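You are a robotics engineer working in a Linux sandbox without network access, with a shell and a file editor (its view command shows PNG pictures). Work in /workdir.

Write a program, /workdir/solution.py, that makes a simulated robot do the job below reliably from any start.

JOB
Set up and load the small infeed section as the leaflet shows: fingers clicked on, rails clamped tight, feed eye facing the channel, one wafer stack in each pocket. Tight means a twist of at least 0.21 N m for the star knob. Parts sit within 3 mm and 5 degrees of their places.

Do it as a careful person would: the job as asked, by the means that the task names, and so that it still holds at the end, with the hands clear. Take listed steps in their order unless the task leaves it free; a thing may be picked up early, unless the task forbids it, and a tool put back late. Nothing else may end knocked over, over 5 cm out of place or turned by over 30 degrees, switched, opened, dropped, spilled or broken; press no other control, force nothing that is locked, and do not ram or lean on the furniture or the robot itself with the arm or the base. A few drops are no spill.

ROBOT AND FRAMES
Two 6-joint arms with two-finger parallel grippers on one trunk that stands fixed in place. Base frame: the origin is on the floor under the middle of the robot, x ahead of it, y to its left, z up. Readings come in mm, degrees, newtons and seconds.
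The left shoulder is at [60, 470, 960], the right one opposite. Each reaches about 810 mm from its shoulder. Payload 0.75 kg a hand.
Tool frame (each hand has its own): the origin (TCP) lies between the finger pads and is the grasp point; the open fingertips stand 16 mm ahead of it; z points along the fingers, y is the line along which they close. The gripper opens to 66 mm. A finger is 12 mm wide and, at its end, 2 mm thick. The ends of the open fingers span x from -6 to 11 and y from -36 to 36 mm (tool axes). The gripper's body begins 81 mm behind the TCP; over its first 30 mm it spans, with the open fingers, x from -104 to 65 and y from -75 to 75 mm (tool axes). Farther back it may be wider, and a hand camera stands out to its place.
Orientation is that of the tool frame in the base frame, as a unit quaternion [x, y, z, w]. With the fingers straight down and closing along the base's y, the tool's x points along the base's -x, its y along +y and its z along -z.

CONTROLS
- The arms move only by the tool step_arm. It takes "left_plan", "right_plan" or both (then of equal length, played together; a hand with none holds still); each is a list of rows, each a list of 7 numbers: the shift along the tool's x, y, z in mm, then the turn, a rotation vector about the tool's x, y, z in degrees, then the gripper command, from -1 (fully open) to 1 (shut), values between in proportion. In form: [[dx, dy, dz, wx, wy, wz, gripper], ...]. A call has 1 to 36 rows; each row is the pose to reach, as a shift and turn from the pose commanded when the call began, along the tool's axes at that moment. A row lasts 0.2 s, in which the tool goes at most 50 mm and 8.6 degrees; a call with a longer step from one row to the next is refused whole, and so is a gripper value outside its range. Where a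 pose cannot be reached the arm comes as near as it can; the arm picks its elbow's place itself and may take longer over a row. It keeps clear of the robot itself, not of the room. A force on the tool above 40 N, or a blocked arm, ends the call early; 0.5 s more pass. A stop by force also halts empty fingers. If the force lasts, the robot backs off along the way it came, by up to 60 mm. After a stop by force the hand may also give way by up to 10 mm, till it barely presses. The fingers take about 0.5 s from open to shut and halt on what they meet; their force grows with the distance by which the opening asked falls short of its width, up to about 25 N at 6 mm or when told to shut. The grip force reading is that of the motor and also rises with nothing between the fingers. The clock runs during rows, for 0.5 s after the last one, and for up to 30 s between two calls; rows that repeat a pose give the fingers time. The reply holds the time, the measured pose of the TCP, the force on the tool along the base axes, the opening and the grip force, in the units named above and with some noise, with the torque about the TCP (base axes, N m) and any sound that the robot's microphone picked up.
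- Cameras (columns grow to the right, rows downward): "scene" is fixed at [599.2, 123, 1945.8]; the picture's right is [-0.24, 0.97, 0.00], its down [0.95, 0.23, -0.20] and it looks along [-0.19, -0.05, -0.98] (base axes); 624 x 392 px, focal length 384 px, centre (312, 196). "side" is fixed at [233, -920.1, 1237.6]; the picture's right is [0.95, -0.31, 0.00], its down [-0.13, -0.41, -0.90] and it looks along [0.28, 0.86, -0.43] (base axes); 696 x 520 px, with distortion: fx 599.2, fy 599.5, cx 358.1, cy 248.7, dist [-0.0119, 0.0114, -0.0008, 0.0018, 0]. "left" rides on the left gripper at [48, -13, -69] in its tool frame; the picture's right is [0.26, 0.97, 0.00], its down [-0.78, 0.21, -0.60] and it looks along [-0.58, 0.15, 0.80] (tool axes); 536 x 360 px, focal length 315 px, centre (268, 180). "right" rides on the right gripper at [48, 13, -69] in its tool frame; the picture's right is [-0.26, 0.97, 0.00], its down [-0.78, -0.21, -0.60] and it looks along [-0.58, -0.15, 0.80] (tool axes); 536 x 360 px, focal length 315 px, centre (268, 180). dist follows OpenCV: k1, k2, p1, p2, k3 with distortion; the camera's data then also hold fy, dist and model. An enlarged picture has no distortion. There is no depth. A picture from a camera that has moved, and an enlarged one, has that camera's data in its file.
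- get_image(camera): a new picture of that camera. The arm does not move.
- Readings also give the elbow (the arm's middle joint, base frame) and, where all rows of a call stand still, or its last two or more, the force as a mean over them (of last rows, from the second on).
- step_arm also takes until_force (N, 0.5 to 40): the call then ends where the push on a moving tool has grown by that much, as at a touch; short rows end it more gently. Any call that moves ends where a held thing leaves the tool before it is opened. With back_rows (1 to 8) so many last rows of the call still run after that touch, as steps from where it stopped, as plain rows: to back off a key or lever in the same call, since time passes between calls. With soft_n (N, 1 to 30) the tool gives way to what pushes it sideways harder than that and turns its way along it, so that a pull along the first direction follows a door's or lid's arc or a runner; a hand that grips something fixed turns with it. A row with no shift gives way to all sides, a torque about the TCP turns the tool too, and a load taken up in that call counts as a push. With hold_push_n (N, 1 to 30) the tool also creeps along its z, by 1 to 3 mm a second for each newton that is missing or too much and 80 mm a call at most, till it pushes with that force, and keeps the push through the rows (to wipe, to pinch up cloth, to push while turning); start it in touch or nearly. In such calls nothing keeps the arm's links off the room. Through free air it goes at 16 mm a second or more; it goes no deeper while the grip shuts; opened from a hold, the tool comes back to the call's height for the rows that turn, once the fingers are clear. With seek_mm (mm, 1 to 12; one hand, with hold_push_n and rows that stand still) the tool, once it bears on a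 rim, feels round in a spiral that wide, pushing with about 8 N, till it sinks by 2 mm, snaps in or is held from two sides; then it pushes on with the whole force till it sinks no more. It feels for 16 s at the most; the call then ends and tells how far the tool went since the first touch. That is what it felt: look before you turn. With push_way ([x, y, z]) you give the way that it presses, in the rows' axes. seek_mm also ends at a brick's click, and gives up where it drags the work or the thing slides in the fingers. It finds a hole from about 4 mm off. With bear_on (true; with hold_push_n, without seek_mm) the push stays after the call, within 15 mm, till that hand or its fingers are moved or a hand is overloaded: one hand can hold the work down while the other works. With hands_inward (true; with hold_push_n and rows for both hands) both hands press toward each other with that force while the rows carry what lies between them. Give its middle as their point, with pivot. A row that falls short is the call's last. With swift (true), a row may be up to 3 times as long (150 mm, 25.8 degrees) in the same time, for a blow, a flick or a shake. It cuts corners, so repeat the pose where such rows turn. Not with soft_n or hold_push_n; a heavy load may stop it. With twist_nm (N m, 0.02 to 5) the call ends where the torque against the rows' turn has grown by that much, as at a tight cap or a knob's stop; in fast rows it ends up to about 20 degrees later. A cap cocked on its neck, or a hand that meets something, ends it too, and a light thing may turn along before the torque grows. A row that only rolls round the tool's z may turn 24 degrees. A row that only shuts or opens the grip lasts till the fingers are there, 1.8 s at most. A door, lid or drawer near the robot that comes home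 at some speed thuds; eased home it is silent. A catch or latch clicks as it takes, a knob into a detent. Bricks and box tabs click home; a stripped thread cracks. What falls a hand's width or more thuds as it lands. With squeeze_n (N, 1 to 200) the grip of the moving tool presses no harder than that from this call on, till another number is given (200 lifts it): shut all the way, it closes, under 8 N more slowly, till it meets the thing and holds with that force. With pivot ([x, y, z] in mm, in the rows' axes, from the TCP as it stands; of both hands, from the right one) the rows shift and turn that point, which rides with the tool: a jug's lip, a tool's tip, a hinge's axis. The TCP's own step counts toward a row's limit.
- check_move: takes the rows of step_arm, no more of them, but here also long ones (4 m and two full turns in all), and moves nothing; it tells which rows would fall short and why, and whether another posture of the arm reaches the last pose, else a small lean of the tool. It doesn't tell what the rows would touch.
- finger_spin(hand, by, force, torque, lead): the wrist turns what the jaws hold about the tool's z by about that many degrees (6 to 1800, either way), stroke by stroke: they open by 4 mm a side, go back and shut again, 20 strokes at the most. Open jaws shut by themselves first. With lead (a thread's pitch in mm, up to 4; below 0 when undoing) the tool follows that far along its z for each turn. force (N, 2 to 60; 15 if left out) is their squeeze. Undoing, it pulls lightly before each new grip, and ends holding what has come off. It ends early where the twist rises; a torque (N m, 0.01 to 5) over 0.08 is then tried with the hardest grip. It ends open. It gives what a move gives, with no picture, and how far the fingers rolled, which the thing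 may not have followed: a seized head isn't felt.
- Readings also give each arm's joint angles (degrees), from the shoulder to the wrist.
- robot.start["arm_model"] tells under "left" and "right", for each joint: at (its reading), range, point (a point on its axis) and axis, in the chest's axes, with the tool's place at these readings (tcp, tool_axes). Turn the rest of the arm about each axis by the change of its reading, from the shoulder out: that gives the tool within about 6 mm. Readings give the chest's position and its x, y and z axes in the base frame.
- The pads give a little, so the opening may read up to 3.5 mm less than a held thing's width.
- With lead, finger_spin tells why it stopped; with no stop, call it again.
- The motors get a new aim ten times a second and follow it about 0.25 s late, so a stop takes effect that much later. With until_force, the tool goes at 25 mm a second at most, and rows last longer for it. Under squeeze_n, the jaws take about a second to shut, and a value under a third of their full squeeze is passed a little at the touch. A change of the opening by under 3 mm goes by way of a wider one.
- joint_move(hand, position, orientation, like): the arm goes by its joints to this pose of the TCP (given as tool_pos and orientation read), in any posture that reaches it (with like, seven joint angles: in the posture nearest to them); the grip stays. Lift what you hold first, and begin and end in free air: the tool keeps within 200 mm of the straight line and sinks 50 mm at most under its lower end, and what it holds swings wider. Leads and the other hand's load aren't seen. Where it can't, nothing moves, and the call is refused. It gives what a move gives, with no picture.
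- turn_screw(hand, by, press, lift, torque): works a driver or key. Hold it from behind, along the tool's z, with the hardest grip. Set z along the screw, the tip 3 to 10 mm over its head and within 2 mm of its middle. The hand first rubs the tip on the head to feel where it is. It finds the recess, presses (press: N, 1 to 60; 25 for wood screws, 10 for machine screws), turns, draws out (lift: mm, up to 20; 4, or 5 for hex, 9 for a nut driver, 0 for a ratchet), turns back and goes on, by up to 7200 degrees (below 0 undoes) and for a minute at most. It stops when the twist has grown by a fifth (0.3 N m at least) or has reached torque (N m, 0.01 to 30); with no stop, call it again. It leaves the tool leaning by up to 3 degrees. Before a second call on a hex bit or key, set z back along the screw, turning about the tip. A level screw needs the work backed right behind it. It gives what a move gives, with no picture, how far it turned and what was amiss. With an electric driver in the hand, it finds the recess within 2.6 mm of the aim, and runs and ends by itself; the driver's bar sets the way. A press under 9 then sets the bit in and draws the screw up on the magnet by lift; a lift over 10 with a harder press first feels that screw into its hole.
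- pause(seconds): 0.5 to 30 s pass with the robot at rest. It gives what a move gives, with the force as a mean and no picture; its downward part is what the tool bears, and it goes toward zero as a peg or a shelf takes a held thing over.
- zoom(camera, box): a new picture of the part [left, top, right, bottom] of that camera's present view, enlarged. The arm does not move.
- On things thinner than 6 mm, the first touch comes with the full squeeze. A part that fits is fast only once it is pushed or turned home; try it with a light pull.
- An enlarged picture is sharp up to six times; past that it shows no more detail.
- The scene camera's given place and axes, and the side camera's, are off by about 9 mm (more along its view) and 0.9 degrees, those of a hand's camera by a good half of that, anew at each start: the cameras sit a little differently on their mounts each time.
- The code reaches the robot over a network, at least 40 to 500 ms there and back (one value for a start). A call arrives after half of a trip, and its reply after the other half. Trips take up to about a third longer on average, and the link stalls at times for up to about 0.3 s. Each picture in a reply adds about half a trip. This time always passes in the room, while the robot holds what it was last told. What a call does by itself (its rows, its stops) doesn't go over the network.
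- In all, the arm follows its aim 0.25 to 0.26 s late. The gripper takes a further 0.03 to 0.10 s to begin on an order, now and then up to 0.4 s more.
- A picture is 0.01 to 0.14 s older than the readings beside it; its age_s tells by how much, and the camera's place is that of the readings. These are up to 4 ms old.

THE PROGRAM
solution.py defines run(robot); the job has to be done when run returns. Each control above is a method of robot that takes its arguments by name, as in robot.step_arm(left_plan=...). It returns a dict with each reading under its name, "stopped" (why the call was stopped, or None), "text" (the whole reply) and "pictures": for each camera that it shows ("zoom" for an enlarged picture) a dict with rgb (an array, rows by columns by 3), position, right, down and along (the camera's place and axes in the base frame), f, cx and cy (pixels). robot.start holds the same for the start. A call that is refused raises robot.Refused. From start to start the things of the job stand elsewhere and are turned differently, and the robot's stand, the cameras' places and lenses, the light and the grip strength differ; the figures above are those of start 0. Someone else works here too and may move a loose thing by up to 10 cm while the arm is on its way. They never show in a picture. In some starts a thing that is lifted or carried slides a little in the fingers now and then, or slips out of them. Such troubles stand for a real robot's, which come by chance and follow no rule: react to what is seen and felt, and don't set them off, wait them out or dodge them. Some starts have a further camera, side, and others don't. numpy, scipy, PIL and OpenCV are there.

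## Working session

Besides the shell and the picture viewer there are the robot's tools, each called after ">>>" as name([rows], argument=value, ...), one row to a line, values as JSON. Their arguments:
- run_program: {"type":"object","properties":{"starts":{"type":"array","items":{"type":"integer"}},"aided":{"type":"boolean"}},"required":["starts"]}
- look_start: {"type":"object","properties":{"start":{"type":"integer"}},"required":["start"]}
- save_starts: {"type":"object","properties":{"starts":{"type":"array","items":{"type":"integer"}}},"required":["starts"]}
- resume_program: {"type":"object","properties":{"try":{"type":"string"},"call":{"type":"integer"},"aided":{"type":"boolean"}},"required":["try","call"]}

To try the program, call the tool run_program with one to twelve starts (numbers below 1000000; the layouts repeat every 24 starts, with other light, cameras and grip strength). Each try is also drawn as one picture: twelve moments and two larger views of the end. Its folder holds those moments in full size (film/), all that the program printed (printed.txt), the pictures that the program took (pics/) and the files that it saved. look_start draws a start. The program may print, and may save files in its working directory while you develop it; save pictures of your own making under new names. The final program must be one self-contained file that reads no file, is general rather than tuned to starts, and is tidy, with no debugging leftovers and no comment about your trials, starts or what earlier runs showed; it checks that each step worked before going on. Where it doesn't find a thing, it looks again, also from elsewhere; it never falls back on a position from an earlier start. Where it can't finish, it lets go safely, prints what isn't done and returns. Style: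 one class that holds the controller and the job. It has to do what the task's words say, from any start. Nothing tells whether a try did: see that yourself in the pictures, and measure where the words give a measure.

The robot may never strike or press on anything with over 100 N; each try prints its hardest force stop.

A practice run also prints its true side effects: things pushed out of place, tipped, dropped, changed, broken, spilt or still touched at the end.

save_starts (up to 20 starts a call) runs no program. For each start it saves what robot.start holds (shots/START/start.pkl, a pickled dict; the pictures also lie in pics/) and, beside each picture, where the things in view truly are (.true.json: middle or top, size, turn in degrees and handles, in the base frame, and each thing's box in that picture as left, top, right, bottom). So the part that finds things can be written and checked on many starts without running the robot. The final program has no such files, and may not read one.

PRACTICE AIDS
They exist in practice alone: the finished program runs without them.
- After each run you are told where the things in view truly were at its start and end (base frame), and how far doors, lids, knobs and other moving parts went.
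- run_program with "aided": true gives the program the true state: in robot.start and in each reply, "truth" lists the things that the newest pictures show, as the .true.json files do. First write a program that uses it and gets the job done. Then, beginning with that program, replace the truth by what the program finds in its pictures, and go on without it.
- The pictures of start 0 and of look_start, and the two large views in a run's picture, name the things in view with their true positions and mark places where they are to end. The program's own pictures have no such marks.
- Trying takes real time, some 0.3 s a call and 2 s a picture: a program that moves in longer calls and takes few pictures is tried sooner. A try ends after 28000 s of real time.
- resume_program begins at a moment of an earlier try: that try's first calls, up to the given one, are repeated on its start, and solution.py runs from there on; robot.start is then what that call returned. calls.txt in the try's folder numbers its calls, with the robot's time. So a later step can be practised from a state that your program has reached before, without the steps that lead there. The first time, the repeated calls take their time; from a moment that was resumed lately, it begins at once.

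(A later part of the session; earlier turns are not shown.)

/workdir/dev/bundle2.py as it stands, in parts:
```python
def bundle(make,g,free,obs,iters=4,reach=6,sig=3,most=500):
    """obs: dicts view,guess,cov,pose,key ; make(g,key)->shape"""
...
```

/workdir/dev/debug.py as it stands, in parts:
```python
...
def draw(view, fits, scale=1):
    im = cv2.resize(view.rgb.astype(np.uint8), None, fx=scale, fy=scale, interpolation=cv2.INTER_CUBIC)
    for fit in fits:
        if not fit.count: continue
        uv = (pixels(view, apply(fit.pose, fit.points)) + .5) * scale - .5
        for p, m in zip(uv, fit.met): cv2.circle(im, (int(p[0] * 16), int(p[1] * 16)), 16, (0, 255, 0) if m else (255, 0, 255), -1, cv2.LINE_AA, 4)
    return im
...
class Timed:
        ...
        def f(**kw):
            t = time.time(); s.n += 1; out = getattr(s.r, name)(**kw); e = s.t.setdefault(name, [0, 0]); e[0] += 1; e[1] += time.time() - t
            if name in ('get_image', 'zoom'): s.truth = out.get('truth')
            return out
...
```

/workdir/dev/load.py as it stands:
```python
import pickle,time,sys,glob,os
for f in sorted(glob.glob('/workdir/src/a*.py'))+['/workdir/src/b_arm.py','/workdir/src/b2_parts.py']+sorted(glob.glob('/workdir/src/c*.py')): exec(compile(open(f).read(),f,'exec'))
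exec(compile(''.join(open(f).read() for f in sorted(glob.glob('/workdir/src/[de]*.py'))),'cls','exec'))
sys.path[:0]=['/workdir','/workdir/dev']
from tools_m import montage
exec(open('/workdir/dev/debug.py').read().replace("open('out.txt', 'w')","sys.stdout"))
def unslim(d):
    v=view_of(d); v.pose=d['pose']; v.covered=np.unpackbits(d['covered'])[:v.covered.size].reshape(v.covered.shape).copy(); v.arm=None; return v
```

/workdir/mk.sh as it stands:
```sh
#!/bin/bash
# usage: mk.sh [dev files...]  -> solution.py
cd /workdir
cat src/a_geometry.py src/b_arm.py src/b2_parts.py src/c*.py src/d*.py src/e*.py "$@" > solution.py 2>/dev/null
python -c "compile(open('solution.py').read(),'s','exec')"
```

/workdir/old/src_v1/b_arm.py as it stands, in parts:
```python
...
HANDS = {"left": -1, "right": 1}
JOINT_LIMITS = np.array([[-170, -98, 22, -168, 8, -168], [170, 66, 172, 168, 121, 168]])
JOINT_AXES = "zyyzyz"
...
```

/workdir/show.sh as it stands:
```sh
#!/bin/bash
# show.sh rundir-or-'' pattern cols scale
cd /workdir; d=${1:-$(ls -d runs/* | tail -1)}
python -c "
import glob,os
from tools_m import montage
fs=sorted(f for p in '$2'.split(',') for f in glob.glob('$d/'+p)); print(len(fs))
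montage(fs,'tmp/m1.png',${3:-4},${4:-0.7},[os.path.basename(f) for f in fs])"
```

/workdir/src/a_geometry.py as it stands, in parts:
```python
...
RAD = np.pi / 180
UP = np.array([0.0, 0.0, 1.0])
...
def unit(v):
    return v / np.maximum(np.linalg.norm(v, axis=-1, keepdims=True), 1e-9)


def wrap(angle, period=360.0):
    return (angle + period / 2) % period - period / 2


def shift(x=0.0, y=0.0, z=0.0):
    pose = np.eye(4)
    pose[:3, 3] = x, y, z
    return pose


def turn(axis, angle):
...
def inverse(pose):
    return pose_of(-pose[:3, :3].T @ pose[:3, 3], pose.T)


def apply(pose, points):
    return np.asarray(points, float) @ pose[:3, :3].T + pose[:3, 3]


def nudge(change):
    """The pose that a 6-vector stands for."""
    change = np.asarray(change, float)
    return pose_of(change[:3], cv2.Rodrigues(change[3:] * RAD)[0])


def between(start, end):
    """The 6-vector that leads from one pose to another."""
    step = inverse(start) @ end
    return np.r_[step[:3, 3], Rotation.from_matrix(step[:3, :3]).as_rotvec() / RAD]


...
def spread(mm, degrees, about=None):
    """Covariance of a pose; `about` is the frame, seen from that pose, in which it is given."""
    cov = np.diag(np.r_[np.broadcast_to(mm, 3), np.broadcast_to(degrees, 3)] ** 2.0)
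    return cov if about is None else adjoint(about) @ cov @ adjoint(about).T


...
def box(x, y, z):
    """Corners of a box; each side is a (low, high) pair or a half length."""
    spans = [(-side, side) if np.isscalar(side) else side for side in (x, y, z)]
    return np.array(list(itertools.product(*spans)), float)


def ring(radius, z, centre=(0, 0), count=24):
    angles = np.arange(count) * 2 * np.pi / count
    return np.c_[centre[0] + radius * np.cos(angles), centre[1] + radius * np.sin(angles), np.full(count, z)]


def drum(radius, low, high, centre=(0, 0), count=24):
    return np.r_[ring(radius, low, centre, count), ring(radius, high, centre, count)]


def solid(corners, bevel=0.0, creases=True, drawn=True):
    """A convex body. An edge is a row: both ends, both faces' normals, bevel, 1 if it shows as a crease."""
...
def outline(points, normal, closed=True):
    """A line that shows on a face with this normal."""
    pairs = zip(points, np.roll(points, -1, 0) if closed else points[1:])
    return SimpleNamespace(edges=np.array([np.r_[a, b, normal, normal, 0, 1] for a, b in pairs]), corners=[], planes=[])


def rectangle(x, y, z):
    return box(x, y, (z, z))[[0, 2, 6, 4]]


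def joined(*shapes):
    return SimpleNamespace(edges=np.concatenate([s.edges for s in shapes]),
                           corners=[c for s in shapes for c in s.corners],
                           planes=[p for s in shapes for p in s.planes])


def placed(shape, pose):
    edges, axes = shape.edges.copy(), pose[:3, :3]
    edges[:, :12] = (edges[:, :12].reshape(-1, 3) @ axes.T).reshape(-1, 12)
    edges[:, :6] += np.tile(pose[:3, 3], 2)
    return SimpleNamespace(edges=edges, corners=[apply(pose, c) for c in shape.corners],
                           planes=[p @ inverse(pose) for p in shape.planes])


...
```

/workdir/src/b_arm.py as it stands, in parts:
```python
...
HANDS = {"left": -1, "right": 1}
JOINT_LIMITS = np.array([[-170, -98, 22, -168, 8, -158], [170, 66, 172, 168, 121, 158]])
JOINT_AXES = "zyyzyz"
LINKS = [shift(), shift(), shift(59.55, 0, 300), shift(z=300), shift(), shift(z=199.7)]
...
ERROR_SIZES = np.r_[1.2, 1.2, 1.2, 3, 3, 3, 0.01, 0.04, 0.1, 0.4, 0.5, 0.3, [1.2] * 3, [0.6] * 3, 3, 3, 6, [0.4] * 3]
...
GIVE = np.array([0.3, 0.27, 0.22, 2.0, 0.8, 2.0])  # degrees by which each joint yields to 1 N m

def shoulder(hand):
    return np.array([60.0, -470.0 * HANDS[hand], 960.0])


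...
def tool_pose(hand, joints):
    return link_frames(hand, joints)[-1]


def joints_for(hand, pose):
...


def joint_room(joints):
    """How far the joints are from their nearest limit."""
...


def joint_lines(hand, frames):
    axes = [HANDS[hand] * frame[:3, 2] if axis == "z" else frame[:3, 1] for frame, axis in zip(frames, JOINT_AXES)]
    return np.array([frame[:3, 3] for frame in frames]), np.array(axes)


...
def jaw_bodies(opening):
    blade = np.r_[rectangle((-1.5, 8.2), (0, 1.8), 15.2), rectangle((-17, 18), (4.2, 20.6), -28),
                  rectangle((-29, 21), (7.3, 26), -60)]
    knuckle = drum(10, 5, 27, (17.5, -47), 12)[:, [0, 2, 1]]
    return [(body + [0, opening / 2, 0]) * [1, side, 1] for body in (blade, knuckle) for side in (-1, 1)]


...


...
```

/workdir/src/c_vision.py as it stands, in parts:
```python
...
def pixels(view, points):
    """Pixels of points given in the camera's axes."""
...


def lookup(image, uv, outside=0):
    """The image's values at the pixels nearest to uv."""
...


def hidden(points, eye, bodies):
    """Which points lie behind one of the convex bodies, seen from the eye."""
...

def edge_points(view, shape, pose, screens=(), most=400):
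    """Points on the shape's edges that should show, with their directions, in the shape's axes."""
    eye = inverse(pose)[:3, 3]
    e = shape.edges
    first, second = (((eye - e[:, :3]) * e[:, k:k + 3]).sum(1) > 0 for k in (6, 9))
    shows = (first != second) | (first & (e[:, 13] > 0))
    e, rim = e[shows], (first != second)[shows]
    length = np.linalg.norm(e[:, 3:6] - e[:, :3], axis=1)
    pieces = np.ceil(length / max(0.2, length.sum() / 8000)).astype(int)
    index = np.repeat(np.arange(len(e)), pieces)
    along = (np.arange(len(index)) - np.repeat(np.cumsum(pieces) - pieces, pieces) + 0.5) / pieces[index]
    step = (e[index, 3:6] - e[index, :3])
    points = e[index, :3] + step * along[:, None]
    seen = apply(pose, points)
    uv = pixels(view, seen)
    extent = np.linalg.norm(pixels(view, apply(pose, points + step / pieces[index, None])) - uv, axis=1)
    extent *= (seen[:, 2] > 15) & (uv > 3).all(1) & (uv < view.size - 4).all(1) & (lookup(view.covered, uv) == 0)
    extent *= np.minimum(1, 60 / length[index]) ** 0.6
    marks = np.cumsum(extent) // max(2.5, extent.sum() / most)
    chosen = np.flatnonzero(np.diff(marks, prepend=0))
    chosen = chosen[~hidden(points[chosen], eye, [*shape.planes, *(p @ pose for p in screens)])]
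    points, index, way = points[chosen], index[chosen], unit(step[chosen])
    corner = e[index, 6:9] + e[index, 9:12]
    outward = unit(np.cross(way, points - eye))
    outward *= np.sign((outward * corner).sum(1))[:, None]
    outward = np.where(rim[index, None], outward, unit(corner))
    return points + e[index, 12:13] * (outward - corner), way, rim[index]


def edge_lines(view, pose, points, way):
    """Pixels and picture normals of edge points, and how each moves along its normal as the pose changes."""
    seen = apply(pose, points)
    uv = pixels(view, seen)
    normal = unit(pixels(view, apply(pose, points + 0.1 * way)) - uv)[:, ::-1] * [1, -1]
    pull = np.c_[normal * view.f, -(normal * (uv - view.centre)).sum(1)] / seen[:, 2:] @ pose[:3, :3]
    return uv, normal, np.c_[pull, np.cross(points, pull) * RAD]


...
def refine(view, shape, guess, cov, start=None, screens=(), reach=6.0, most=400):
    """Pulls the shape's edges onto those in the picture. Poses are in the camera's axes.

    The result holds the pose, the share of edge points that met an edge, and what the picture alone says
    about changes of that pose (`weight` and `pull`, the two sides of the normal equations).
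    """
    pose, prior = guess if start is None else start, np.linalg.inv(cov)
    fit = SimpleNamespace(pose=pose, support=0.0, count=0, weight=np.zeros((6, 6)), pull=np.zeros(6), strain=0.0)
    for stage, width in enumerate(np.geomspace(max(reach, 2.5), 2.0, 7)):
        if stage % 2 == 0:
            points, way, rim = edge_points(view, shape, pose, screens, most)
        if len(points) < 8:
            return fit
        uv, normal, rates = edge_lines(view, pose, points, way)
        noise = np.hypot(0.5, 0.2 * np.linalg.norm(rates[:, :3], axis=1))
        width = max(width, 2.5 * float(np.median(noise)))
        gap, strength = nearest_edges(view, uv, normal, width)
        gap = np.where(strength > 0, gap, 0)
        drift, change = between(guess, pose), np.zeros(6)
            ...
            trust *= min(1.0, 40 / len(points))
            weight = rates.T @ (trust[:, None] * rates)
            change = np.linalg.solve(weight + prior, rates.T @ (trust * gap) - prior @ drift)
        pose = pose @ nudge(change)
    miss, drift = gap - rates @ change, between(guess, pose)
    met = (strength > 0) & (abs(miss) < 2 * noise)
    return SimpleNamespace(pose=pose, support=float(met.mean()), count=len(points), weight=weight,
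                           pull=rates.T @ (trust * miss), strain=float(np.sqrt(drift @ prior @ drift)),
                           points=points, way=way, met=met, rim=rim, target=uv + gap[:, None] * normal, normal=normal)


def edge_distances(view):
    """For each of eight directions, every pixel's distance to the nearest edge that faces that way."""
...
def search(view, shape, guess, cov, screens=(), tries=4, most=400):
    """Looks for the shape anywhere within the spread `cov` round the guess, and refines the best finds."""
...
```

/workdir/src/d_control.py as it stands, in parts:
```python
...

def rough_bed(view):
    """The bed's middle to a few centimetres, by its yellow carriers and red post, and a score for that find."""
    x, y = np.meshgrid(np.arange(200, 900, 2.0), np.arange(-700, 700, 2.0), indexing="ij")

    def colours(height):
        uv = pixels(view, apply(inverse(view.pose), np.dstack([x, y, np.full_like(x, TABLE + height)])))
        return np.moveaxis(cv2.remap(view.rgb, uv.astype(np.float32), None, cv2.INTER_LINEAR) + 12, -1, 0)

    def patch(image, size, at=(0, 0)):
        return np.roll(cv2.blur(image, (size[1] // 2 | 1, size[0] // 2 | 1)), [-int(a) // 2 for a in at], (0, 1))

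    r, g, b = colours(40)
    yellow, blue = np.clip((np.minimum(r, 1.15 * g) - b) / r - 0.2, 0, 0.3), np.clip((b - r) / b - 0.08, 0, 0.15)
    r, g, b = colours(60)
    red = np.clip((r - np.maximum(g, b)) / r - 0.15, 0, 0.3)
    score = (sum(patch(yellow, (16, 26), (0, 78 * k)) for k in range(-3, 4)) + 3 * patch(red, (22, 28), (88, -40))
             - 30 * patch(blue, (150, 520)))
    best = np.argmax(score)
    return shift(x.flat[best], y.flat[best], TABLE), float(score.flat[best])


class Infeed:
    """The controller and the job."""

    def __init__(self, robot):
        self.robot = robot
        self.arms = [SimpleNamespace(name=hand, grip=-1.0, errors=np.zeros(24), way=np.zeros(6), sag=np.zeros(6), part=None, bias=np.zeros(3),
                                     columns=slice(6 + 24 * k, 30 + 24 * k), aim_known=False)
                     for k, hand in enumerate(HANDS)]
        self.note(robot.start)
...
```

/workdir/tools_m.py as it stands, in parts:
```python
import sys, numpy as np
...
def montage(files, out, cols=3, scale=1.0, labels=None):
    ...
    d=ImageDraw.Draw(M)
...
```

```bash
cd /workdir && mkdir -p old && cp -r src old/src_v1 && cat > src/b2_parts.py <<'E'
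# ---------------------------------------------------------------------------- the bed and its parts

TABLE = 740.0
DECK = 45.6
PITCH = 78.0
STUDS = [(x, y) for x in (46.5, -46.5) for y in (156.0, -156.0)]
STUD_TOP = 73.6
THREAD = 1.25
POST = np.array([86.5, -39.1, 0.0])
PLATFORM = joined(solid(box((-200, 180), 620, (0, 833))),
                  *(solid(box(70, 80, (-130, 40)) + shoulder(hand)) for hand in HANDS))
FLIPS = [shift(), turn("x", 180), turn("y", 180), turn("z", 180)]
LENS = box((10.5, 10.5), 4.5, (2.5, 7.5))[:4]


def peg(x, y, low, high, taper):
    return np.r_[box(x, y, (low, high - 2 * taper)), rectangle(x - taper, y - taper, high)]


def bed_shape():
    """The bed; its origin lies on the table under its middle, and the channel runs along y."""
    pieces = [solid(box(73, 254, (0, 29.7)), creases=False), solid(box(10.9, 14.8, (0, 63.4)) + POST),
              solid(peg(2.7, 4.95, 63.4, 71.7, 1.15) + POST)]
    pieces += [solid(drum(3.95, DECK - 2, STUD_TOP, stud, 16), creases=False) for stud in STUDS]
    for side in (-1, 1):
        pieces += [solid(box((8.5, 74.9), 259.9, (32.2, DECK)) * [side, 1, 1]),
                   solid(box(73, (252, 259.9), (0, 32.2)) * [1, side, 1])]
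        pieces += [solid(box((70, 92.8), (197, 215), (0, 3.5)) * [side, end, 1], creases=False) for end in (-1, 1)]
    for y in PITCH * np.arange(-3, 4):
        pieces += [outline(rectangle(7.5, (y - 13, y + 13), 30.7), UP),
                   solid(peg(2.95, 2.95, 30.7, 38.6, 1.3) + [0, y, 0])]
    return joined(*pieces)


def knob_shape():
    angles = np.array([-1, -0.5, -0.25, 0, 0.25, 0.5, 1]) * np.pi / 7
    radii = np.array([12, 13.7, 14.7, 15.1, 14.7, 13.7, 12])
    lobe = np.r_[np.c_[radii * np.cos(angles), radii * np.sin(angles)], [[0, 0]]]
    lobe = solid(np.array([[*point, z] for point in lobe for z in (2, 13)]), creases=False)
    lobe.edges = lobe.edges[np.minimum(lobe.edges[:, 0], lobe.edges[:, 3]) > 1]
    return joined(*(placed(lobe, turn("z", k * 360 / 7)) for k in range(7)), solid(drum(12.2, 2, 13), drawn=False),
                  solid(drum(9.15, -13, 3), creases=False))


def grip(at, yaw, tilt, width, cost=0.0, depth=8.0, askew=0.0):
    """A way to hold a part, in its frame: the pads meet at `at`, and the tool leans by `tilt` to point toward `yaw`."""
    pose = shift(*at) @ turn("z", yaw) @ turn("y", 180 - tilt) @ turn("x", askew) @ shift(-PAD[0], 0, -depth)
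    return SimpleNamespace(pose=pose, width=width, cost=cost)


def eye_grips():
    """The eye is held by two faces, or across two corners where its post is only just within reach."""
    grips = []
    for yaw in (0, 90, 180, 270, *(side * 34 + back + off for side in (-1, 1) for back in (0, 180)
                                   for off in range(-15, 16, 3))):
        width = 18.8 * abs(np.sin(yaw * RAD)) + 27.4 * abs(np.cos(yaw * RAD))
        cost = 0 if yaw % 90 == 0 else 5 + 0.2 * abs(abs(wrap(yaw, 180)) - 34)
        tilts = (*range(-50, 50, 10), *range(50, 71, 3))
        grips += [grip((0, 0, height), yaw, tilt, width, cost + (depth > 8), depth)
                  for tilt in tilts for height, depth in ((7, 8), (10, 10))]
    return grips + [grip((0, 0, 0), yaw, tilt, 19 if yaw % 180 else 27.4, 1)
                    for yaw in (0, 90, 180, 270) for tilt in (-135, -90, -45, 45, 90, 135, 180)]


def kind_of(name, shape, tint, places=(), grips=(), turns=(shift(),), rests=(), yaws=range(0, 180, 15), squeeze=200):
    """A kind of part. `turns` leave its shape the same; `rests` are the ways it may lie when it has fallen."""
    corners = np.concatenate(shape.corners)
    rests = [shift(z=-apply(rest, corners)[:, 2].min()) @ rest for rest in (shift(), *rests)]
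    return SimpleNamespace(name=name, shape=shape, tint=tint, places=places, grips=grips, turns=np.array(turns),
                           rests=rests, yaws=yaws, squeeze=squeeze, bulk=solid(corners, drawn=False),
                           points=skin([corners], 8), radius=float(np.linalg.norm(corners, axis=1).max()))


BED = bed_shape()
BED_BULK = joined(solid(box(74.9, 259.9, (0, DECK))), solid(box(10.9, 14.8, (0, 63.4)) + POST))
LEAFLET = kind_of("leaflet", placed(solid(box(1.5, 192, 140)), shift(z=14) @ turn("y", 29.3)), "pale",
                  yaws=range(-15, 16, 3))
FINGER = kind_of(
    "finger", joined(solid(box(12, 7.5, (-24.4, -12.4)), 0.5), solid(box(5, 7.5, (-12.4, 24.4)), 1.0)), "pale",
    places=[shift(0, PITCH * k, 55.1) @ turn("z", 90) for k in (0, -1, 1, -2, 2, -3, 3)],
    grips=[grip((0, 0, height), yaw, tilt, width, cost, depth) for yaw, width in ((0, 15), (90, 10))
           for tilt in range(-60, 66, 5) for height, depth, cost in ((12, 8, 0), (17, 8, 1), (12, 11.5, 2))],
    turns=FLIPS[::3], rests=[turn("x", 90), turn("x", -90), turn("y", 100.8), turn("y", -100.8)])
RAIL = kind_of(
    "rail", joined(solid(box(250, 20, 9)), *(outline(ring(4.8, 9, (x, 0)), UP) for x in (-156, 156))), "pale",
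    places=[shift(x, 0, DECK + 9) @ turn("z", 90) for x in (46.5, -46.5)],
    grips=[grip((end * x, 0, 3.5), yaw, tilt, 40, 2 * abs(askew), askew=askew) for end in (-1, 1)
           for x in (195, 225, 242) for yaw in (0, 180) for tilt in range(-30, 61, 5) for askew in (-2.5, 0, 2.5)],
    yaws=np.arange(78, 103, 1.5))
KNOB = kind_of(
    "knob", knob_shape(), "dark", places=[shift(*stud, DECK + 31) for stud in STUDS],
    grips=[grip((0, 0, 8), yaw, tilt, 29.5) for yaw in (90, 270)
           for tilt in (*range(-50, 61, 5), -150, -135, -120, -90, 90, 120, 135, 150, 180)],
    turns=[turn("z", k * 360 / 7) for k in range(7)],
    rests=[turn("y", 180), turn("y", -90), turn("y", -71.5), turn("z", 180) @ turn("y", -90),
           turn("z", 180) @ turn("y", -71.5)])
EYE = kind_of(
    "eye", solid(box(9.25, 13.7, 16.1), 1.0), "blue", places=[shift(*POST[:2], 79.5) @ turn("z", 180)],
    grips=eye_grips(), rests=[turn("x", 90), turn("y", 90)])
STACK = kind_of(
    "stack", solid(drum(24.2, -26, 26, count=32)[:, [2, 0, 1]]), "pale",
    places=[shift(0, PITCH * k, DECK + 22.6) @ turn("z", 90) for k in (0.5, -0.5, 1.5, -1.5, 2.5, -2.5)],
    grips=[grip((0, 0, 15), 90, 0, 52), grip((0, 0, 8), 90, 0, 52),
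           *(grip((0, 0, 1), 0, tilt, 48.4, 1, 11) for tilt in range(-60, 61, 10))],
    turns=[flip @ turn("x", roll) for flip in FLIPS[::3] for roll in range(0, 360, 10)], rests=[turn("y", 90)],
    squeeze=6)
KINDS = [FINGER, RAIL, KNOB, EYE, STACK]


E
python - <<'E'
import re
p='/workdir/src/b_arm.py'; s=open(p).read()
a=s.index('def joints_for'); b=s.index('def joint_lines')
s=s[:a]+'''def joints_for(hand, pose):
    """Joint angles, elbow up, for a tool pose or an array of them. Beyond reach, the arm points there stretched."""
    x, y, z = (pose[..., :3, 3] - LINKS[5][2, 3] * pose[..., :3, 2] - shoulder(hand)).T
    upper, fore, crank = np.linalg.norm(LINKS[2][:3, 3]), LINKS[3][2, 3], np.arctan2(*LINKS[2][[0, 2], 3])
    bend = np.arccos(np.clip((x * x + y * y + z * z - upper ** 2 - fore ** 2) / (2 * upper * fore), -1, 1))
    lean = np.arctan2(np.hypot(x, y), z) - np.arctan2(fore * np.sin(bend), upper + fore * np.cos(bend))
    swing, pitch = np.arctan2(y, x), lean + bend
    east, north, up = (pose[..., k, :3].T for k in range(3))
    out, side = np.cos(swing) * east + np.sin(swing) * north, np.cos(swing) * north - np.sin(swing) * east
    front, along = np.cos(pitch) * out - np.sin(pitch) * up, np.sin(pitch) * out + np.cos(pitch) * up
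    return np.array([HANDS[hand] * swing, lean - crank, bend + crank, HANDS[hand] * np.arctan2(side[2], front[2]),
                     np.arccos(np.clip(along[2], -1, 1)), HANDS[hand] * np.arctan2(along[1], -along[0])]).T / RAD


def joint_room(joints):
    """How far the joints are from their nearest limit."""
    return np.minimum(joints - JOINT_LIMITS[0], JOINT_LIMITS[1] - joints).min(-1)


'''+s[b:]
s=s.replace("[[-170, -98, 22, -168, 8, -168], [170, 66, 172, 168, 121, 168]]","[[-170, -98, 22, -168, 8, -158], [170, 66, 172, 168, 121, 158]]")
s=s.replace("GIVE = np","PAD = np.array([3.0, 0.0, 8.0])  # the point between the jaws at which they hold best\nGIVE = np")
s=s.rstrip('\n')+'''


def hand_points(opening):
    """Points all over the hand, in the tool frame, for an opening or an array of them."""
    return HAND + np.multiply.outer(np.asarray(opening) / 2, np.outer(JAW_SIDES, [0, 1, 0]))


JAW = np.r_[skin(jaw_bodies(0)[1::2], 9), skin([np.r_[rectangle((-1.5, 8.2), (0, 1.8), 15.2),
                                                      rectangle((-7, 11.6), (1.5, 8.4), 0)]], 5)]
PALM = skin([box((-33, 30), 75, (-92, -72)), box((42, 66), 26, (-90, -66)), box((-35, 15), 17, (-140, -92)),
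             box((-130, -70), 22, (-150, -100)), drum(35, -235, -140, count=8)], 12)
HAND = np.r_[JAW, JAW * [1, -1, 1], PALM]
JAW_SIDES = np.repeat([1, -1, 0], [len(JAW), len(JAW), len(PALM)])


'''
open(p,'w').write(s)
p='/workdir/src/a_geometry.py'; s=open(p).read()
s=s.rstrip('\n')+'''


def skin(bodies, step):
    """Points about `step` apart along the edges of convex bodies, given by their corners."""
    edges = np.concatenate([solid(corners).edges for corners in bodies])
    points = np.concatenate([edges[:, :3], edges[:, 3:6], *(
        np.linspace(e[:3], e[3:6], int(np.linalg.norm(e[3:6] - e[:3]) / step) + 2) for e in edges)])
    return points[np.unique(np.rint(points / (0.35 * step)), axis=0, return_index=True)[1]]


'''
open(p,'w').write(s)
E
python - <<'E'
exec(open('/workdir/dev/load.py').read())
print(len(JAW),len(PALM),[(k.name,len(k.grips),len(k.points),round(k.radius),[round(r[2,3],1) for r in k.rests]) for k in KINDS+[LEAFLET]])
q=np.array([20,10,80,30,60,-40.]); T=tool_pose('left',q); print(joints_for('left',T), joints_for('left',np.array([T,T])), hand_points([10,20]).shape,hand_points(10).shape)
E
ls runs/00[5689]*/*.p* runs/01[01]*/*.p* 2>/dev/null | head -30
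```

```text
148 324 [('finger', 156, 46, 28, [np.float64(24.4), np.float64(7.5), np.float64(7.5), np.float64(9.5), np.float64(9.5)]), ('rail', 684, 284, 251, [np.float64(9.0)]), ('knob', 64, 133, 20, [np.float64(13.0), np.float64(13.0), np.float64(13.9), np.float64(12.8), np.float64(13.9), np.float64(12.8)]), ('eye', 1660, 44, 23, [np.float64(16.1), np.float64(13.7), np.float64(9.3)]), ('stack', 15, 256, 36, [np.float64(24.2), np.float64(26.0)]), ('leaflet', 0, 334, 245, [np.float64(108.8)])]
[ 20.  10.  80.  30.  60. -40.] [[ 20.  10.  80.  30.  60. -40.]
 [ 20.  10.  80.  30.  60. -40.]] (2, 620, 3) (620, 3)
runs/005_start0/film.png
runs/005_start0/log.pkl
runs/005_start0/solution.py
runs/006_start0/film.png
runs/006_start0/log.pkl
runs/006_start0/solution.py
runs/008_start0/film.png
runs/008_start0/solution.py
runs/009_start0/film.png
runs/009_start0/solution.py
runs/009_start5/film.png
runs/009_start5/solution.py
runs/009_start9/film.png
runs/009_start9/solution.py
runs/010_start0/data.pkl
runs/010_start0/film.png
runs/010_start0/solution.py
runs/010_start5/data.pkl
runs/010_start5/film.png
runs/010_start5/solution.py
runs/010_start9/data.pkl
runs/010_start9/film.png
runs/010_start9/solution.py
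runs/011_start0/film.png
runs/011_start0/solution.py
```

```bash
cd /workdir && ls runs/008_start0/pics | grep png | tr '\n' ' '; ./show.sh runs/008_start0 'pics/*[lr][ei][fg]*.png' 4 0.7
```

```text
000_left.png 000_right.png 000_scene.png 000_side.png 2
```

View /workdir/tmp/m1.png

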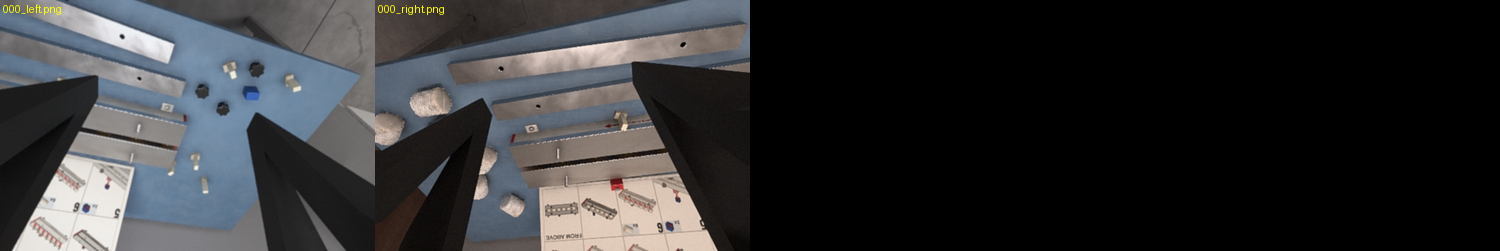

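```bash
cd /workdir && python - <<'E'
p='/workdir/src/b_arm.py'; s=open(p).read()
s=s.replace('''def hand_points(opening):
    """Points all over the hand, in the tool frame, for an opening or an array of them."""
    return HAND + np.multiply.outer(np.asarray(opening) / 2, np.outer(JAW_SIDES, [0, 1, 0]))
''','''def hand_points(hand, opening):
    """Points all over the hand, in the tool frame, for an opening or an array of them."""
    return (HAND + np.multiply.outer(np.asarray(opening) / 2, np.outer(JAW_SIDES, [0, 1, 0]))) * [1, HANDS[hand], 1]
''').replace("box((42, 66), 26, (-90, -66))","box((42, 66), (-3, 26), (-90, -66))")
open(p,'w').write(s)
p='/workdir/src/c_vision.py'; s=open(p).read()
a=s.index('def edge_points'); b=s.index('def edge_lines')
s=s[:a]+'''def edge_points(view, shape, pose, screens=(), most=400, whole=False):
    """Points on the shape's edges that should show (with `whole`, also outside the picture), in the shape's axes.

    With them come the edges' directions and, for points on the outline, the directions away from the shape.
    """
    eye = inverse(pose)[:3, 3]
    e = shape.edges
    first, second = (((eye - e[:, :3]) * e[:, k:k + 3]).sum(1) > 0 for k in (6, 9))
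    shows = (first != second) | (first & (e[:, 13] > 0))
    e, rim = e[shows], (first != second)[shows]
    length = np.linalg.norm(e[:, 3:6] - e[:, :3], axis=1)
    pieces = np.ceil(length / max(0.2, length.sum() / (3 * most if whole else 8000))).astype(int)
    index = np.repeat(np.arange(len(e)), pieces)
    along = (np.arange(len(index)) - np.repeat(np.cumsum(pieces) - pieces, pieces) + 0.5) / pieces[index]
    step = e[index, 3:6] - e[index, :3]
    points = e[index, :3] + step * along[:, None]
    extent = 10 * (length / pieces)[index]
    if not whole:
        seen = apply(pose, points)
        uv = pixels(view, seen)
        extent = np.linalg.norm(pixels(view, apply(pose, points + step / pieces[index, None])) - uv, axis=1)
        extent *= (seen[:, 2] > 15) & (uv > 3).all(1) & (uv < view.size - 4).all(1) & (lookup(view.covered, uv) == 0)
    extent *= np.minimum(1, 60 / length[index]) ** 0.6
    marks = np.cumsum(extent) // max(2.5, extent.sum() / most)
    chosen = np.flatnonzero(np.diff(marks, prepend=0))
    chosen = chosen[~hidden(points[chosen], eye, [*shape.planes, *(p @ pose for p in screens)])]
    points, index, way = points[chosen], index[chosen], unit(step[chosen])
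    corner = e[index, 6:9] + e[index, 9:12]
    outward = unit(np.cross(way, points - eye))
    outward *= (np.sign((outward * corner).sum(1)) * rim[index])[:, None]
    return points + e[index, 12:13] * (np.where(rim[index, None], outward, unit(corner)) - corner), way, outward


'''+s[b:]
s=s.replace("points, way, rim = edge_points(view, shape, pose, screens, most)","points, way, outward = edge_points(view, shape, pose, screens, most)")
s=s.replace("points=points, way=way, met=met, rim=rim, target=uv + gap[:, None] * normal, normal=normal)","points=points, way=way, met=met, outward=outward)")
open(p,'w').write(s.rstrip('\n')+'\n\n\n')
p='/workdir/src/d_control.py'; s=open(p).read()
a=s.index('def rough_bed'); b=s.index('class Infeed')
rough=s[a:b]; open(p,'w').write(s[b:])
open('/workdir/src/cc_finding.py','w').write('''# ---------------------------------------------------------------------------- finding things in pictures

def ramp(value, low, high):
    return np.clip((value - low) / (high - low), 0, 1)


def silhouette(view, bodies, pose, margin):
    """What these convex bodies, given by their corners, cover in the picture, with `margin` mm round them."""
    mask = np.zeros(view.rgb.shape[:2], np.uint8)
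    for corners in bodies:
        seen = apply(pose, corners)
        ahead, behind = seen[seen[:, 2] > 8][:, None], seen[seen[:, 2] <= 8]
        if len(ahead):
            cuts = ahead + (behind - ahead) * (ahead[..., 2:] - 8) / (ahead - behind)[..., 2:]
            hull = cv2.convexHull(pixels(view, np.r_[ahead[:, 0], cuts.reshape(-1, 3)]).astype(np.int32))
            cv2.fillConvexPoly(mask, hull, 1)
            cv2.polylines(mask, [hull], True, 1, int(2 * margin * view.f / np.linalg.norm(seen.mean(0))) + 1)
    return mask


def shown(view, points, bodies=()):
    """Which points, given in base axes, the picture shows."""
    seen = apply(inverse(view.pose), points)
    return ((seen[:, 2] > 20) & (lookup(view.covered, pixels(view, seen), 1) == 0)
            & ~hidden(points, view.pose[:3, 3], bodies))


def tints(view):
    """How pale, dark, blue, red or like the table each pixel is, judged by the table's hue in that camera."""
    if "table" not in view.maps:
        r, g, b = np.moveaxis(np.log(cv2.GaussianBlur(view.rgb, (0, 0), 0.8) + 12) - view.hue, -1, 0)
        table = (abs(r - b) < 0.1) & (abs(b - g) < 0.07) & (g > np.log(75)) & (view.covered == 0)
        light = g - (np.median(g[table]) if table.mean() > 0.02 else np.log(125))
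        grey, red, blue = ramp(r - b, 0.13, 0.28), ramp(r - g, 0.55, 0.8), ramp(b - g, 0.14, 0.26)
        other = 1 - np.maximum(red, blue)
        dark = ramp(-light, 0.3, 0.55) * np.maximum(grey, ramp(-light, 0.6, 0.8)) * other
        pale = np.maximum(grey, ramp(light, 0.4, 0.6)) * (1 - ramp(-light, 0.45, 0.7)) * other
        view.maps.update(pale=pale, dark=dark, blue=1 - other, red=red, table=other * (1 - np.maximum(pale, dark)))
    return view.maps


'''+rough+'''def grid(middle, half, step):
    """Points that cover a level rectangle."""
    x, y = np.meshgrid(*(np.arange(-(h // step), h // step + 1) * step for h in np.broadcast_to(half, 2)),
                       indexing="ij")
    return np.dstack([x, y, 0 * x]) + middle


def patches(view, kind, fresh, area):
    """Groups of spots, out of a 2 mm grid, over which the picture shows a lump of the part's colour."""
    uv = pixels(view, apply(inverse(view.pose), area + 0.6 * kind.rests[0][:3, 3]))
    own, width = lookup(fresh, uv).astype(np.float32), int(0.4 * np.ptp(kind.points, axis=0).min()) - 2
    core = cv2.blur(own, (width | 1,) * 2) > 0.55
    core &= cv2.blur(np.maximum(own, 0), (int(1.6 * kind.radius) | 1,) * 2) < 0.5
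    count, labels = cv2.connectedComponents(cv2.dilate(core.astype(np.uint8), np.ones((9, 9))))
    groups = []
    for label in range(1, count):
        spots = area[labels == label]
        pieces = np.ceil((np.ptp(spots, axis=0) + 1) / 70)
        cells = ((spots - spots.min(0)) * pieces // (np.ptp(spots, axis=0) + 1)) @ [100, 1, 0]
        groups += [spots[cells == cell] for cell in np.unique(cells)]
    return groups


def outline_scores(view, kind, fresh, spots, stance, slack, screens=()):
    """For a part in this stance at each spot, how well its edges and colour suit the picture, from -1 to 1."""
    middle = spots.mean(0)
    pose = inverse(view.pose) @ shift(*middle) @ stance
    points, way, outward = edge_points(view, kind.shape, pose, screens, 70, whole=True)
    if len(points) < 10:
        return np.zeros(len(spots))
    offsets = ((spots - middle) @ view.pose[:3, :3])[:, None].astype(np.float32)
    inner, outer = flanks(kind, pose, points, outward, 0.8 * slack + 0.5)
    uv, inner, outer = (pixels(view, apply(pose, p).astype(np.float32) + offsets) for p in (points, inner, outer))
    normal = edge_lines(view, pose, points, way)[1]
    facing = np.rint(np.arctan2(normal[:, 1], normal[:, 0]) / RAD / 22.5).astype(int) % 8
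    u, v = (np.clip(np.rint(uv[..., k]), 0, view.size[k] - 1).astype(int) for k in (0, 1))
    reach = 1.5 + 1.3 * slack * view.f / np.linalg.norm(pose[:3, 3])
    edges = (np.maximum(0, 1 - edge_distances(view)[facing, v, u] / reach) - 0.3) * (lookup(view.covered, uv, 1) == 0)
    colour = (lookup(fresh, inner).sum(1) - lookup(fresh, outer).sum(1)) / max(2 * inner.shape[1], 50)
    return 0.7 * edges.sum(1) / max(len(points), 45) + 0.5 * colour


def flanks(kind, pose, points, outward, depth):
    """Points just inside and just outside the part's outline."""
    eye = inverse(pose)[:3, 3]
    outer = points + depth * outward
    free = outward.any(1) & ~hidden(2 * outer - eye, eye, kind.shape.planes)
    return (points - depth * outward)[free], outer[free]


def likely_poses(sights, kind, spots, fallen=False, slack=2.0):
    """The best place for each stance of a part, best first. A sight is a view, its fresh colour and its screens."""
    found = []
    for number, rest in enumerate(kind.rests if fallen else kind.rests[:1]):
        for yaw in range(0, 180, 15) if number else kind.yaws:
            stance = turn("z", yaw) @ rest
            scores = sum(outline_scores(view, kind, fresh, spots, stance, slack, screens)
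                         for view, fresh, screens in sights)
            found.append((scores.max(), shift(*spots[scores.argmax()]) @ stance))
    return sorted(found, key=lambda find: -find[0])


def judge(view, kind, fresh, fit):
    """Adds to a fit the shares of its outline with the wrong colour inside or outside, and its merit."""
    fit.hollow = fit.crowded = fit.merit = 0.0
    if fit.count:
        inner, outer = (lookup(fresh, pixels(view, apply(fit.pose, points)))
                        for points in flanks(kind, fit.pose, fit.points, fit.outward, 2.5))
        fit.hollow, fit.crowded = (wrong.sum() / max(len(wrong), 1) for wrong in (inner < -0.5, outer > 0.5))
        fit.merit = (fit.support - fit.hollow - 0.5 * fit.crowded) * min(1.0, fit.count / 60)
    return fit


''')
E
sed -i 's/turns=\[turn("z", k \* 360 \/ 7) for k in range(7)\],/turns=[turn("z", k * 360 \/ 7) for k in range(7)], yaws=range(0, 50, 10),/' src/b2_parts.py
cat > dev/t17.py <<'E'
exec(open('/workdir/dev/load.py').read())
D=pickle.load(open('runs/012_start6/data.pkl','rb')); V=D['data']; print([(t['name'][-6:],t['centre'][:2],t['yaw']) for t in D['truth']])
fs=[]
for i in list(range(56,68))+list(range(100,116)): cv2.imwrite(f'tmp/c{i}.png',V[i]['rgb'][...,::-1]); fs.append(f'tmp/c{i}.png')
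montage(fs,'tmp/m1.png',6,0.45,[f[5:-4] for f in fs])
E
ls src; python dev/t17.py
```

```text
a_geometry.py
b2_parts.py
b_arm.py
c_vision.py
cc_finding.py
d_control.py
[('e rail', [271.0, -31.0], -92.0), ('e rail', [371.0, -101.0], -90.0), (' stack', [319.0, -418.0], -24.0), (' stack', [291.0, -550.0], -59.0), (' stack', [720.0, -446.0], 161.0), (' stack', [378.0, -538.0], 98.0), (' stack', [480.0, -536.0], 73.0), (' stack', [477.0, -426.0], -174.0), ('finger', [267.0, 434.0], 110.0), ('finger', [482.0, 262.0], 62.0), ('finger', [416.0, 357.0], -121.0), ('finger', [371.0, 268.0], -161.0), ('finger', [553.0, 429.0], -110.0), ('finger', [507.0, 464.0], 118.0), ('finger', [352.0, 377.0], -162.0), ('r knob', [644.0, 153.0], -56.0)]
```

View /workdir/tmp/m1.png

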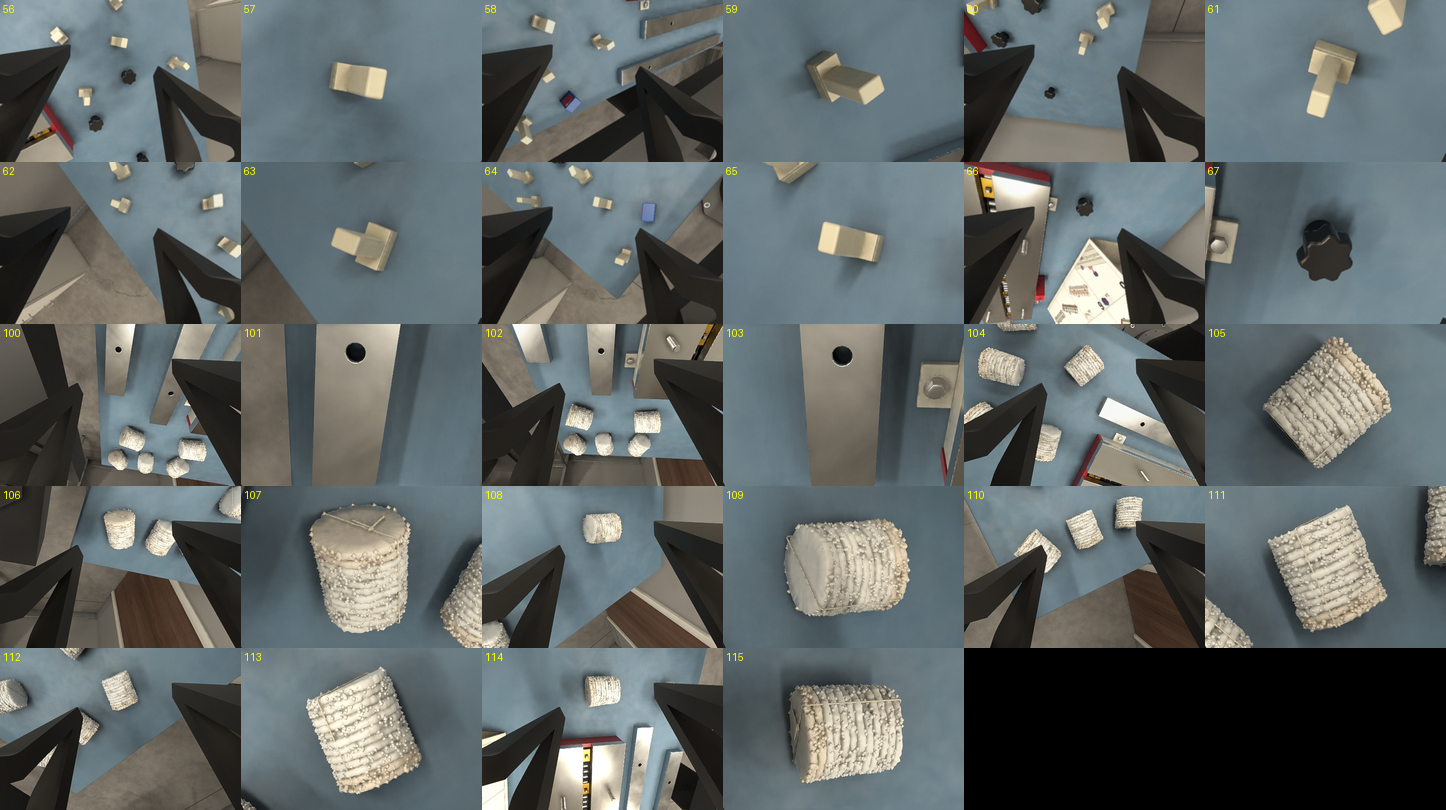

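```bash
cd /workdir && sed -i 's#src/c\*.py#src/c_vision.py src/cc_finding.py src/cd_planning.py#' mk.sh && touch src/cd_planning.py && cat > dev/t18.py <<'E'
exec(open('/workdir/dev/load.py').read()); exec(open('/workdir/dev/bundle2.py').read())
D=pickle.load(open('runs/012_start6/data.pkl','rb')); V=D['data']
Ts=[shift(*t['centre'])@turn('z',t['yaw']) for t in D['truth'] if 'stack' in t['name']]
def ms(g,k):
    return solid(np.r_[ring(g['r0'],-g['a'],count=24),ring(g['r1'],-12,count=24),ring(g['r2'],12,count=24),ring(g['r3'],g['b'],count=24)][:,[2,0,1]]+[0,g['y'],g['z']])
def ms(g,k):
    return solid(np.r_[ring(g['r0'],-g['a'],count=24),ring(g['r3'],g['b'],count=24)][:,[2,0,1]]+[0,g['y'],g['z']],creases=False)
g=dict(r0=23,r3=23,a=25,b=25,y=0,z=0); O=[]; fs=[]
for i,d in enumerate(V):
    if d['f']>320 or d['hand']!='right': continue
    v=unslim(d)
    for T in Ts:
        G=inverse(v.pose)@T; f=refine(v,ms(g,0),G,spread(.4,.3))
        if f.count>60 and f.support>.5: O.append(dict(view=v,guess=G,cov=spread(.3,.3),pose=G,T=T,i=i))
print(len(O)); g=bundle(ms,g,list(g),O,reach=4)
r=(g['r0']+g['r3'])/2; a=(g['a']+g['b'])/2; S=ms(dict(r0=r,r3=r,a=a,b=a,y=0,z=0),0)
for n,o in enumerate(O):
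    v=o['view']; f=search(v,S,o['guess']@nudge([1,-2,0,0,0,5]),spread((3,3,.5),(.2,.2,8))); print(o['i'],o['T'][:2,3],round(np.linalg.norm(o['guess'][:3,3])),round(f.support,2),f.count,between(o['guess'],f.pose)[[0,1,5]])
    u,w=(pixels(v,f.pose[:3,3])*3).astype(int); im=np.pad(draw(v,[f],3),((200,200),(200,200),(0,0)))[w:w+400,u:u+400]; cv2.imwrite(f'tmp/c{n}.png',im[...,::-1]); fs.append(f'tmp/c{n}.png')
montage(fs[:24],'tmp/m1.png',8,0.45,['']*24)
E
python dev/t18.py
```

```text
8
0.7632064466034931 r0=24.67(0.15) r3=23.42(0.12) a=25.45(0.20) b=25.54(0.15) y=-0.34(0.15) z=0.61(0.20)
10 [ 477. -426.] 250 0.87 69 [-0.84 -0.1   1.79]
96 [ 319. -418.] 254 0.79 73 [ 0.32 -1.18  2.18]
98 [ 319. -418.] 261 0.88 68 [ 0.5  -0.64 -0.61]
98 [ 477. -426.] 254 0.71 76 [ 0.85  0.71 -4.26]
100 [ 319. -418.] 387 0.84 69 [ 0.   -1.81 -1.27]
102 [ 319. -418.] 340 0.87 76 [-0.14 -1.34 -0.46]
108 [ 720. -446.] 260 0.83 104 [-1.36  1.26 -1.61]
112 [ 319. -418.] 320 0.82 62 [-0.94 -0.92  1.66]
```

View /workdir/tmp/m1.png

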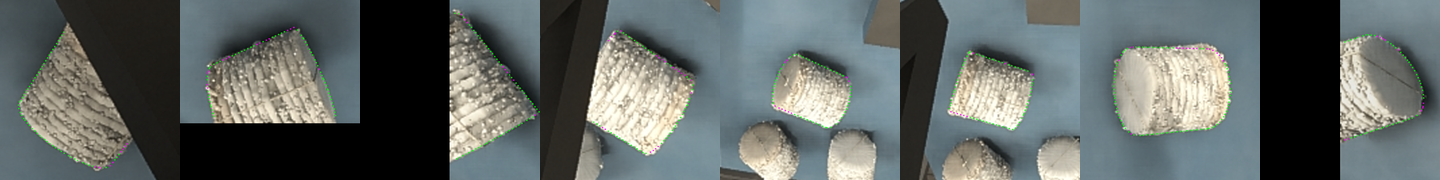

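```bash
cd /workdir && cat > dev/t19.py <<'E'
exec(open('/workdir/dev/load.py').read()); exec(open('/workdir/dev/bundle2.py').read())
D=pickle.load(open('runs/012_start6/data.pkl','rb')); V=D['data']
Ts=[shift(*t['centre'])@turn('z',t['yaw']) for t in D['truth'] if 'stack' in t['name']]
S=solid(drum(24,-25.5,25.5,count=24)[:,[2,0,1]],creases=False); fs=[]
for i,T in zip(range(105,116,2),Ts):
    v=unslim(V[i]); G=inverse(v.pose)@T; f0=refine(v,S,G,spread(.01,.01))
    w=unslim(V[i-1]); f=search(w,S,G,spread((3,3,.5),(.2,.2,8))); print(T[:2,3],round(f.support,2),f.count,between(G,f.pose)[[0,1,5]])
    cv2.imwrite(f'tmp/c{i}.png',draw(v,[f0])[...,::-1]); fs.append(f'tmp/c{i}.png')
montage(fs,'tmp/m1.png',3,1,['']*24)
E
python dev/t19.py
```

```text
[ 319. -418.] 0.63 102 [-0.29 -0.86  3.12]
[ 291. -550.] 0.69 105 [ 0.9  -1.24  2.32]
[ 720. -446.] 0.83 104 [-1.37  1.29 -1.82]
[ 378. -538.] 0.73 102 [-1.11 -0.56  2.24]
[ 480. -536.] 0.75 103 [-1.37  0.07  2.98]
[ 477. -426.] 0.76 103 [ 0.34 -0.04  1.87]
```

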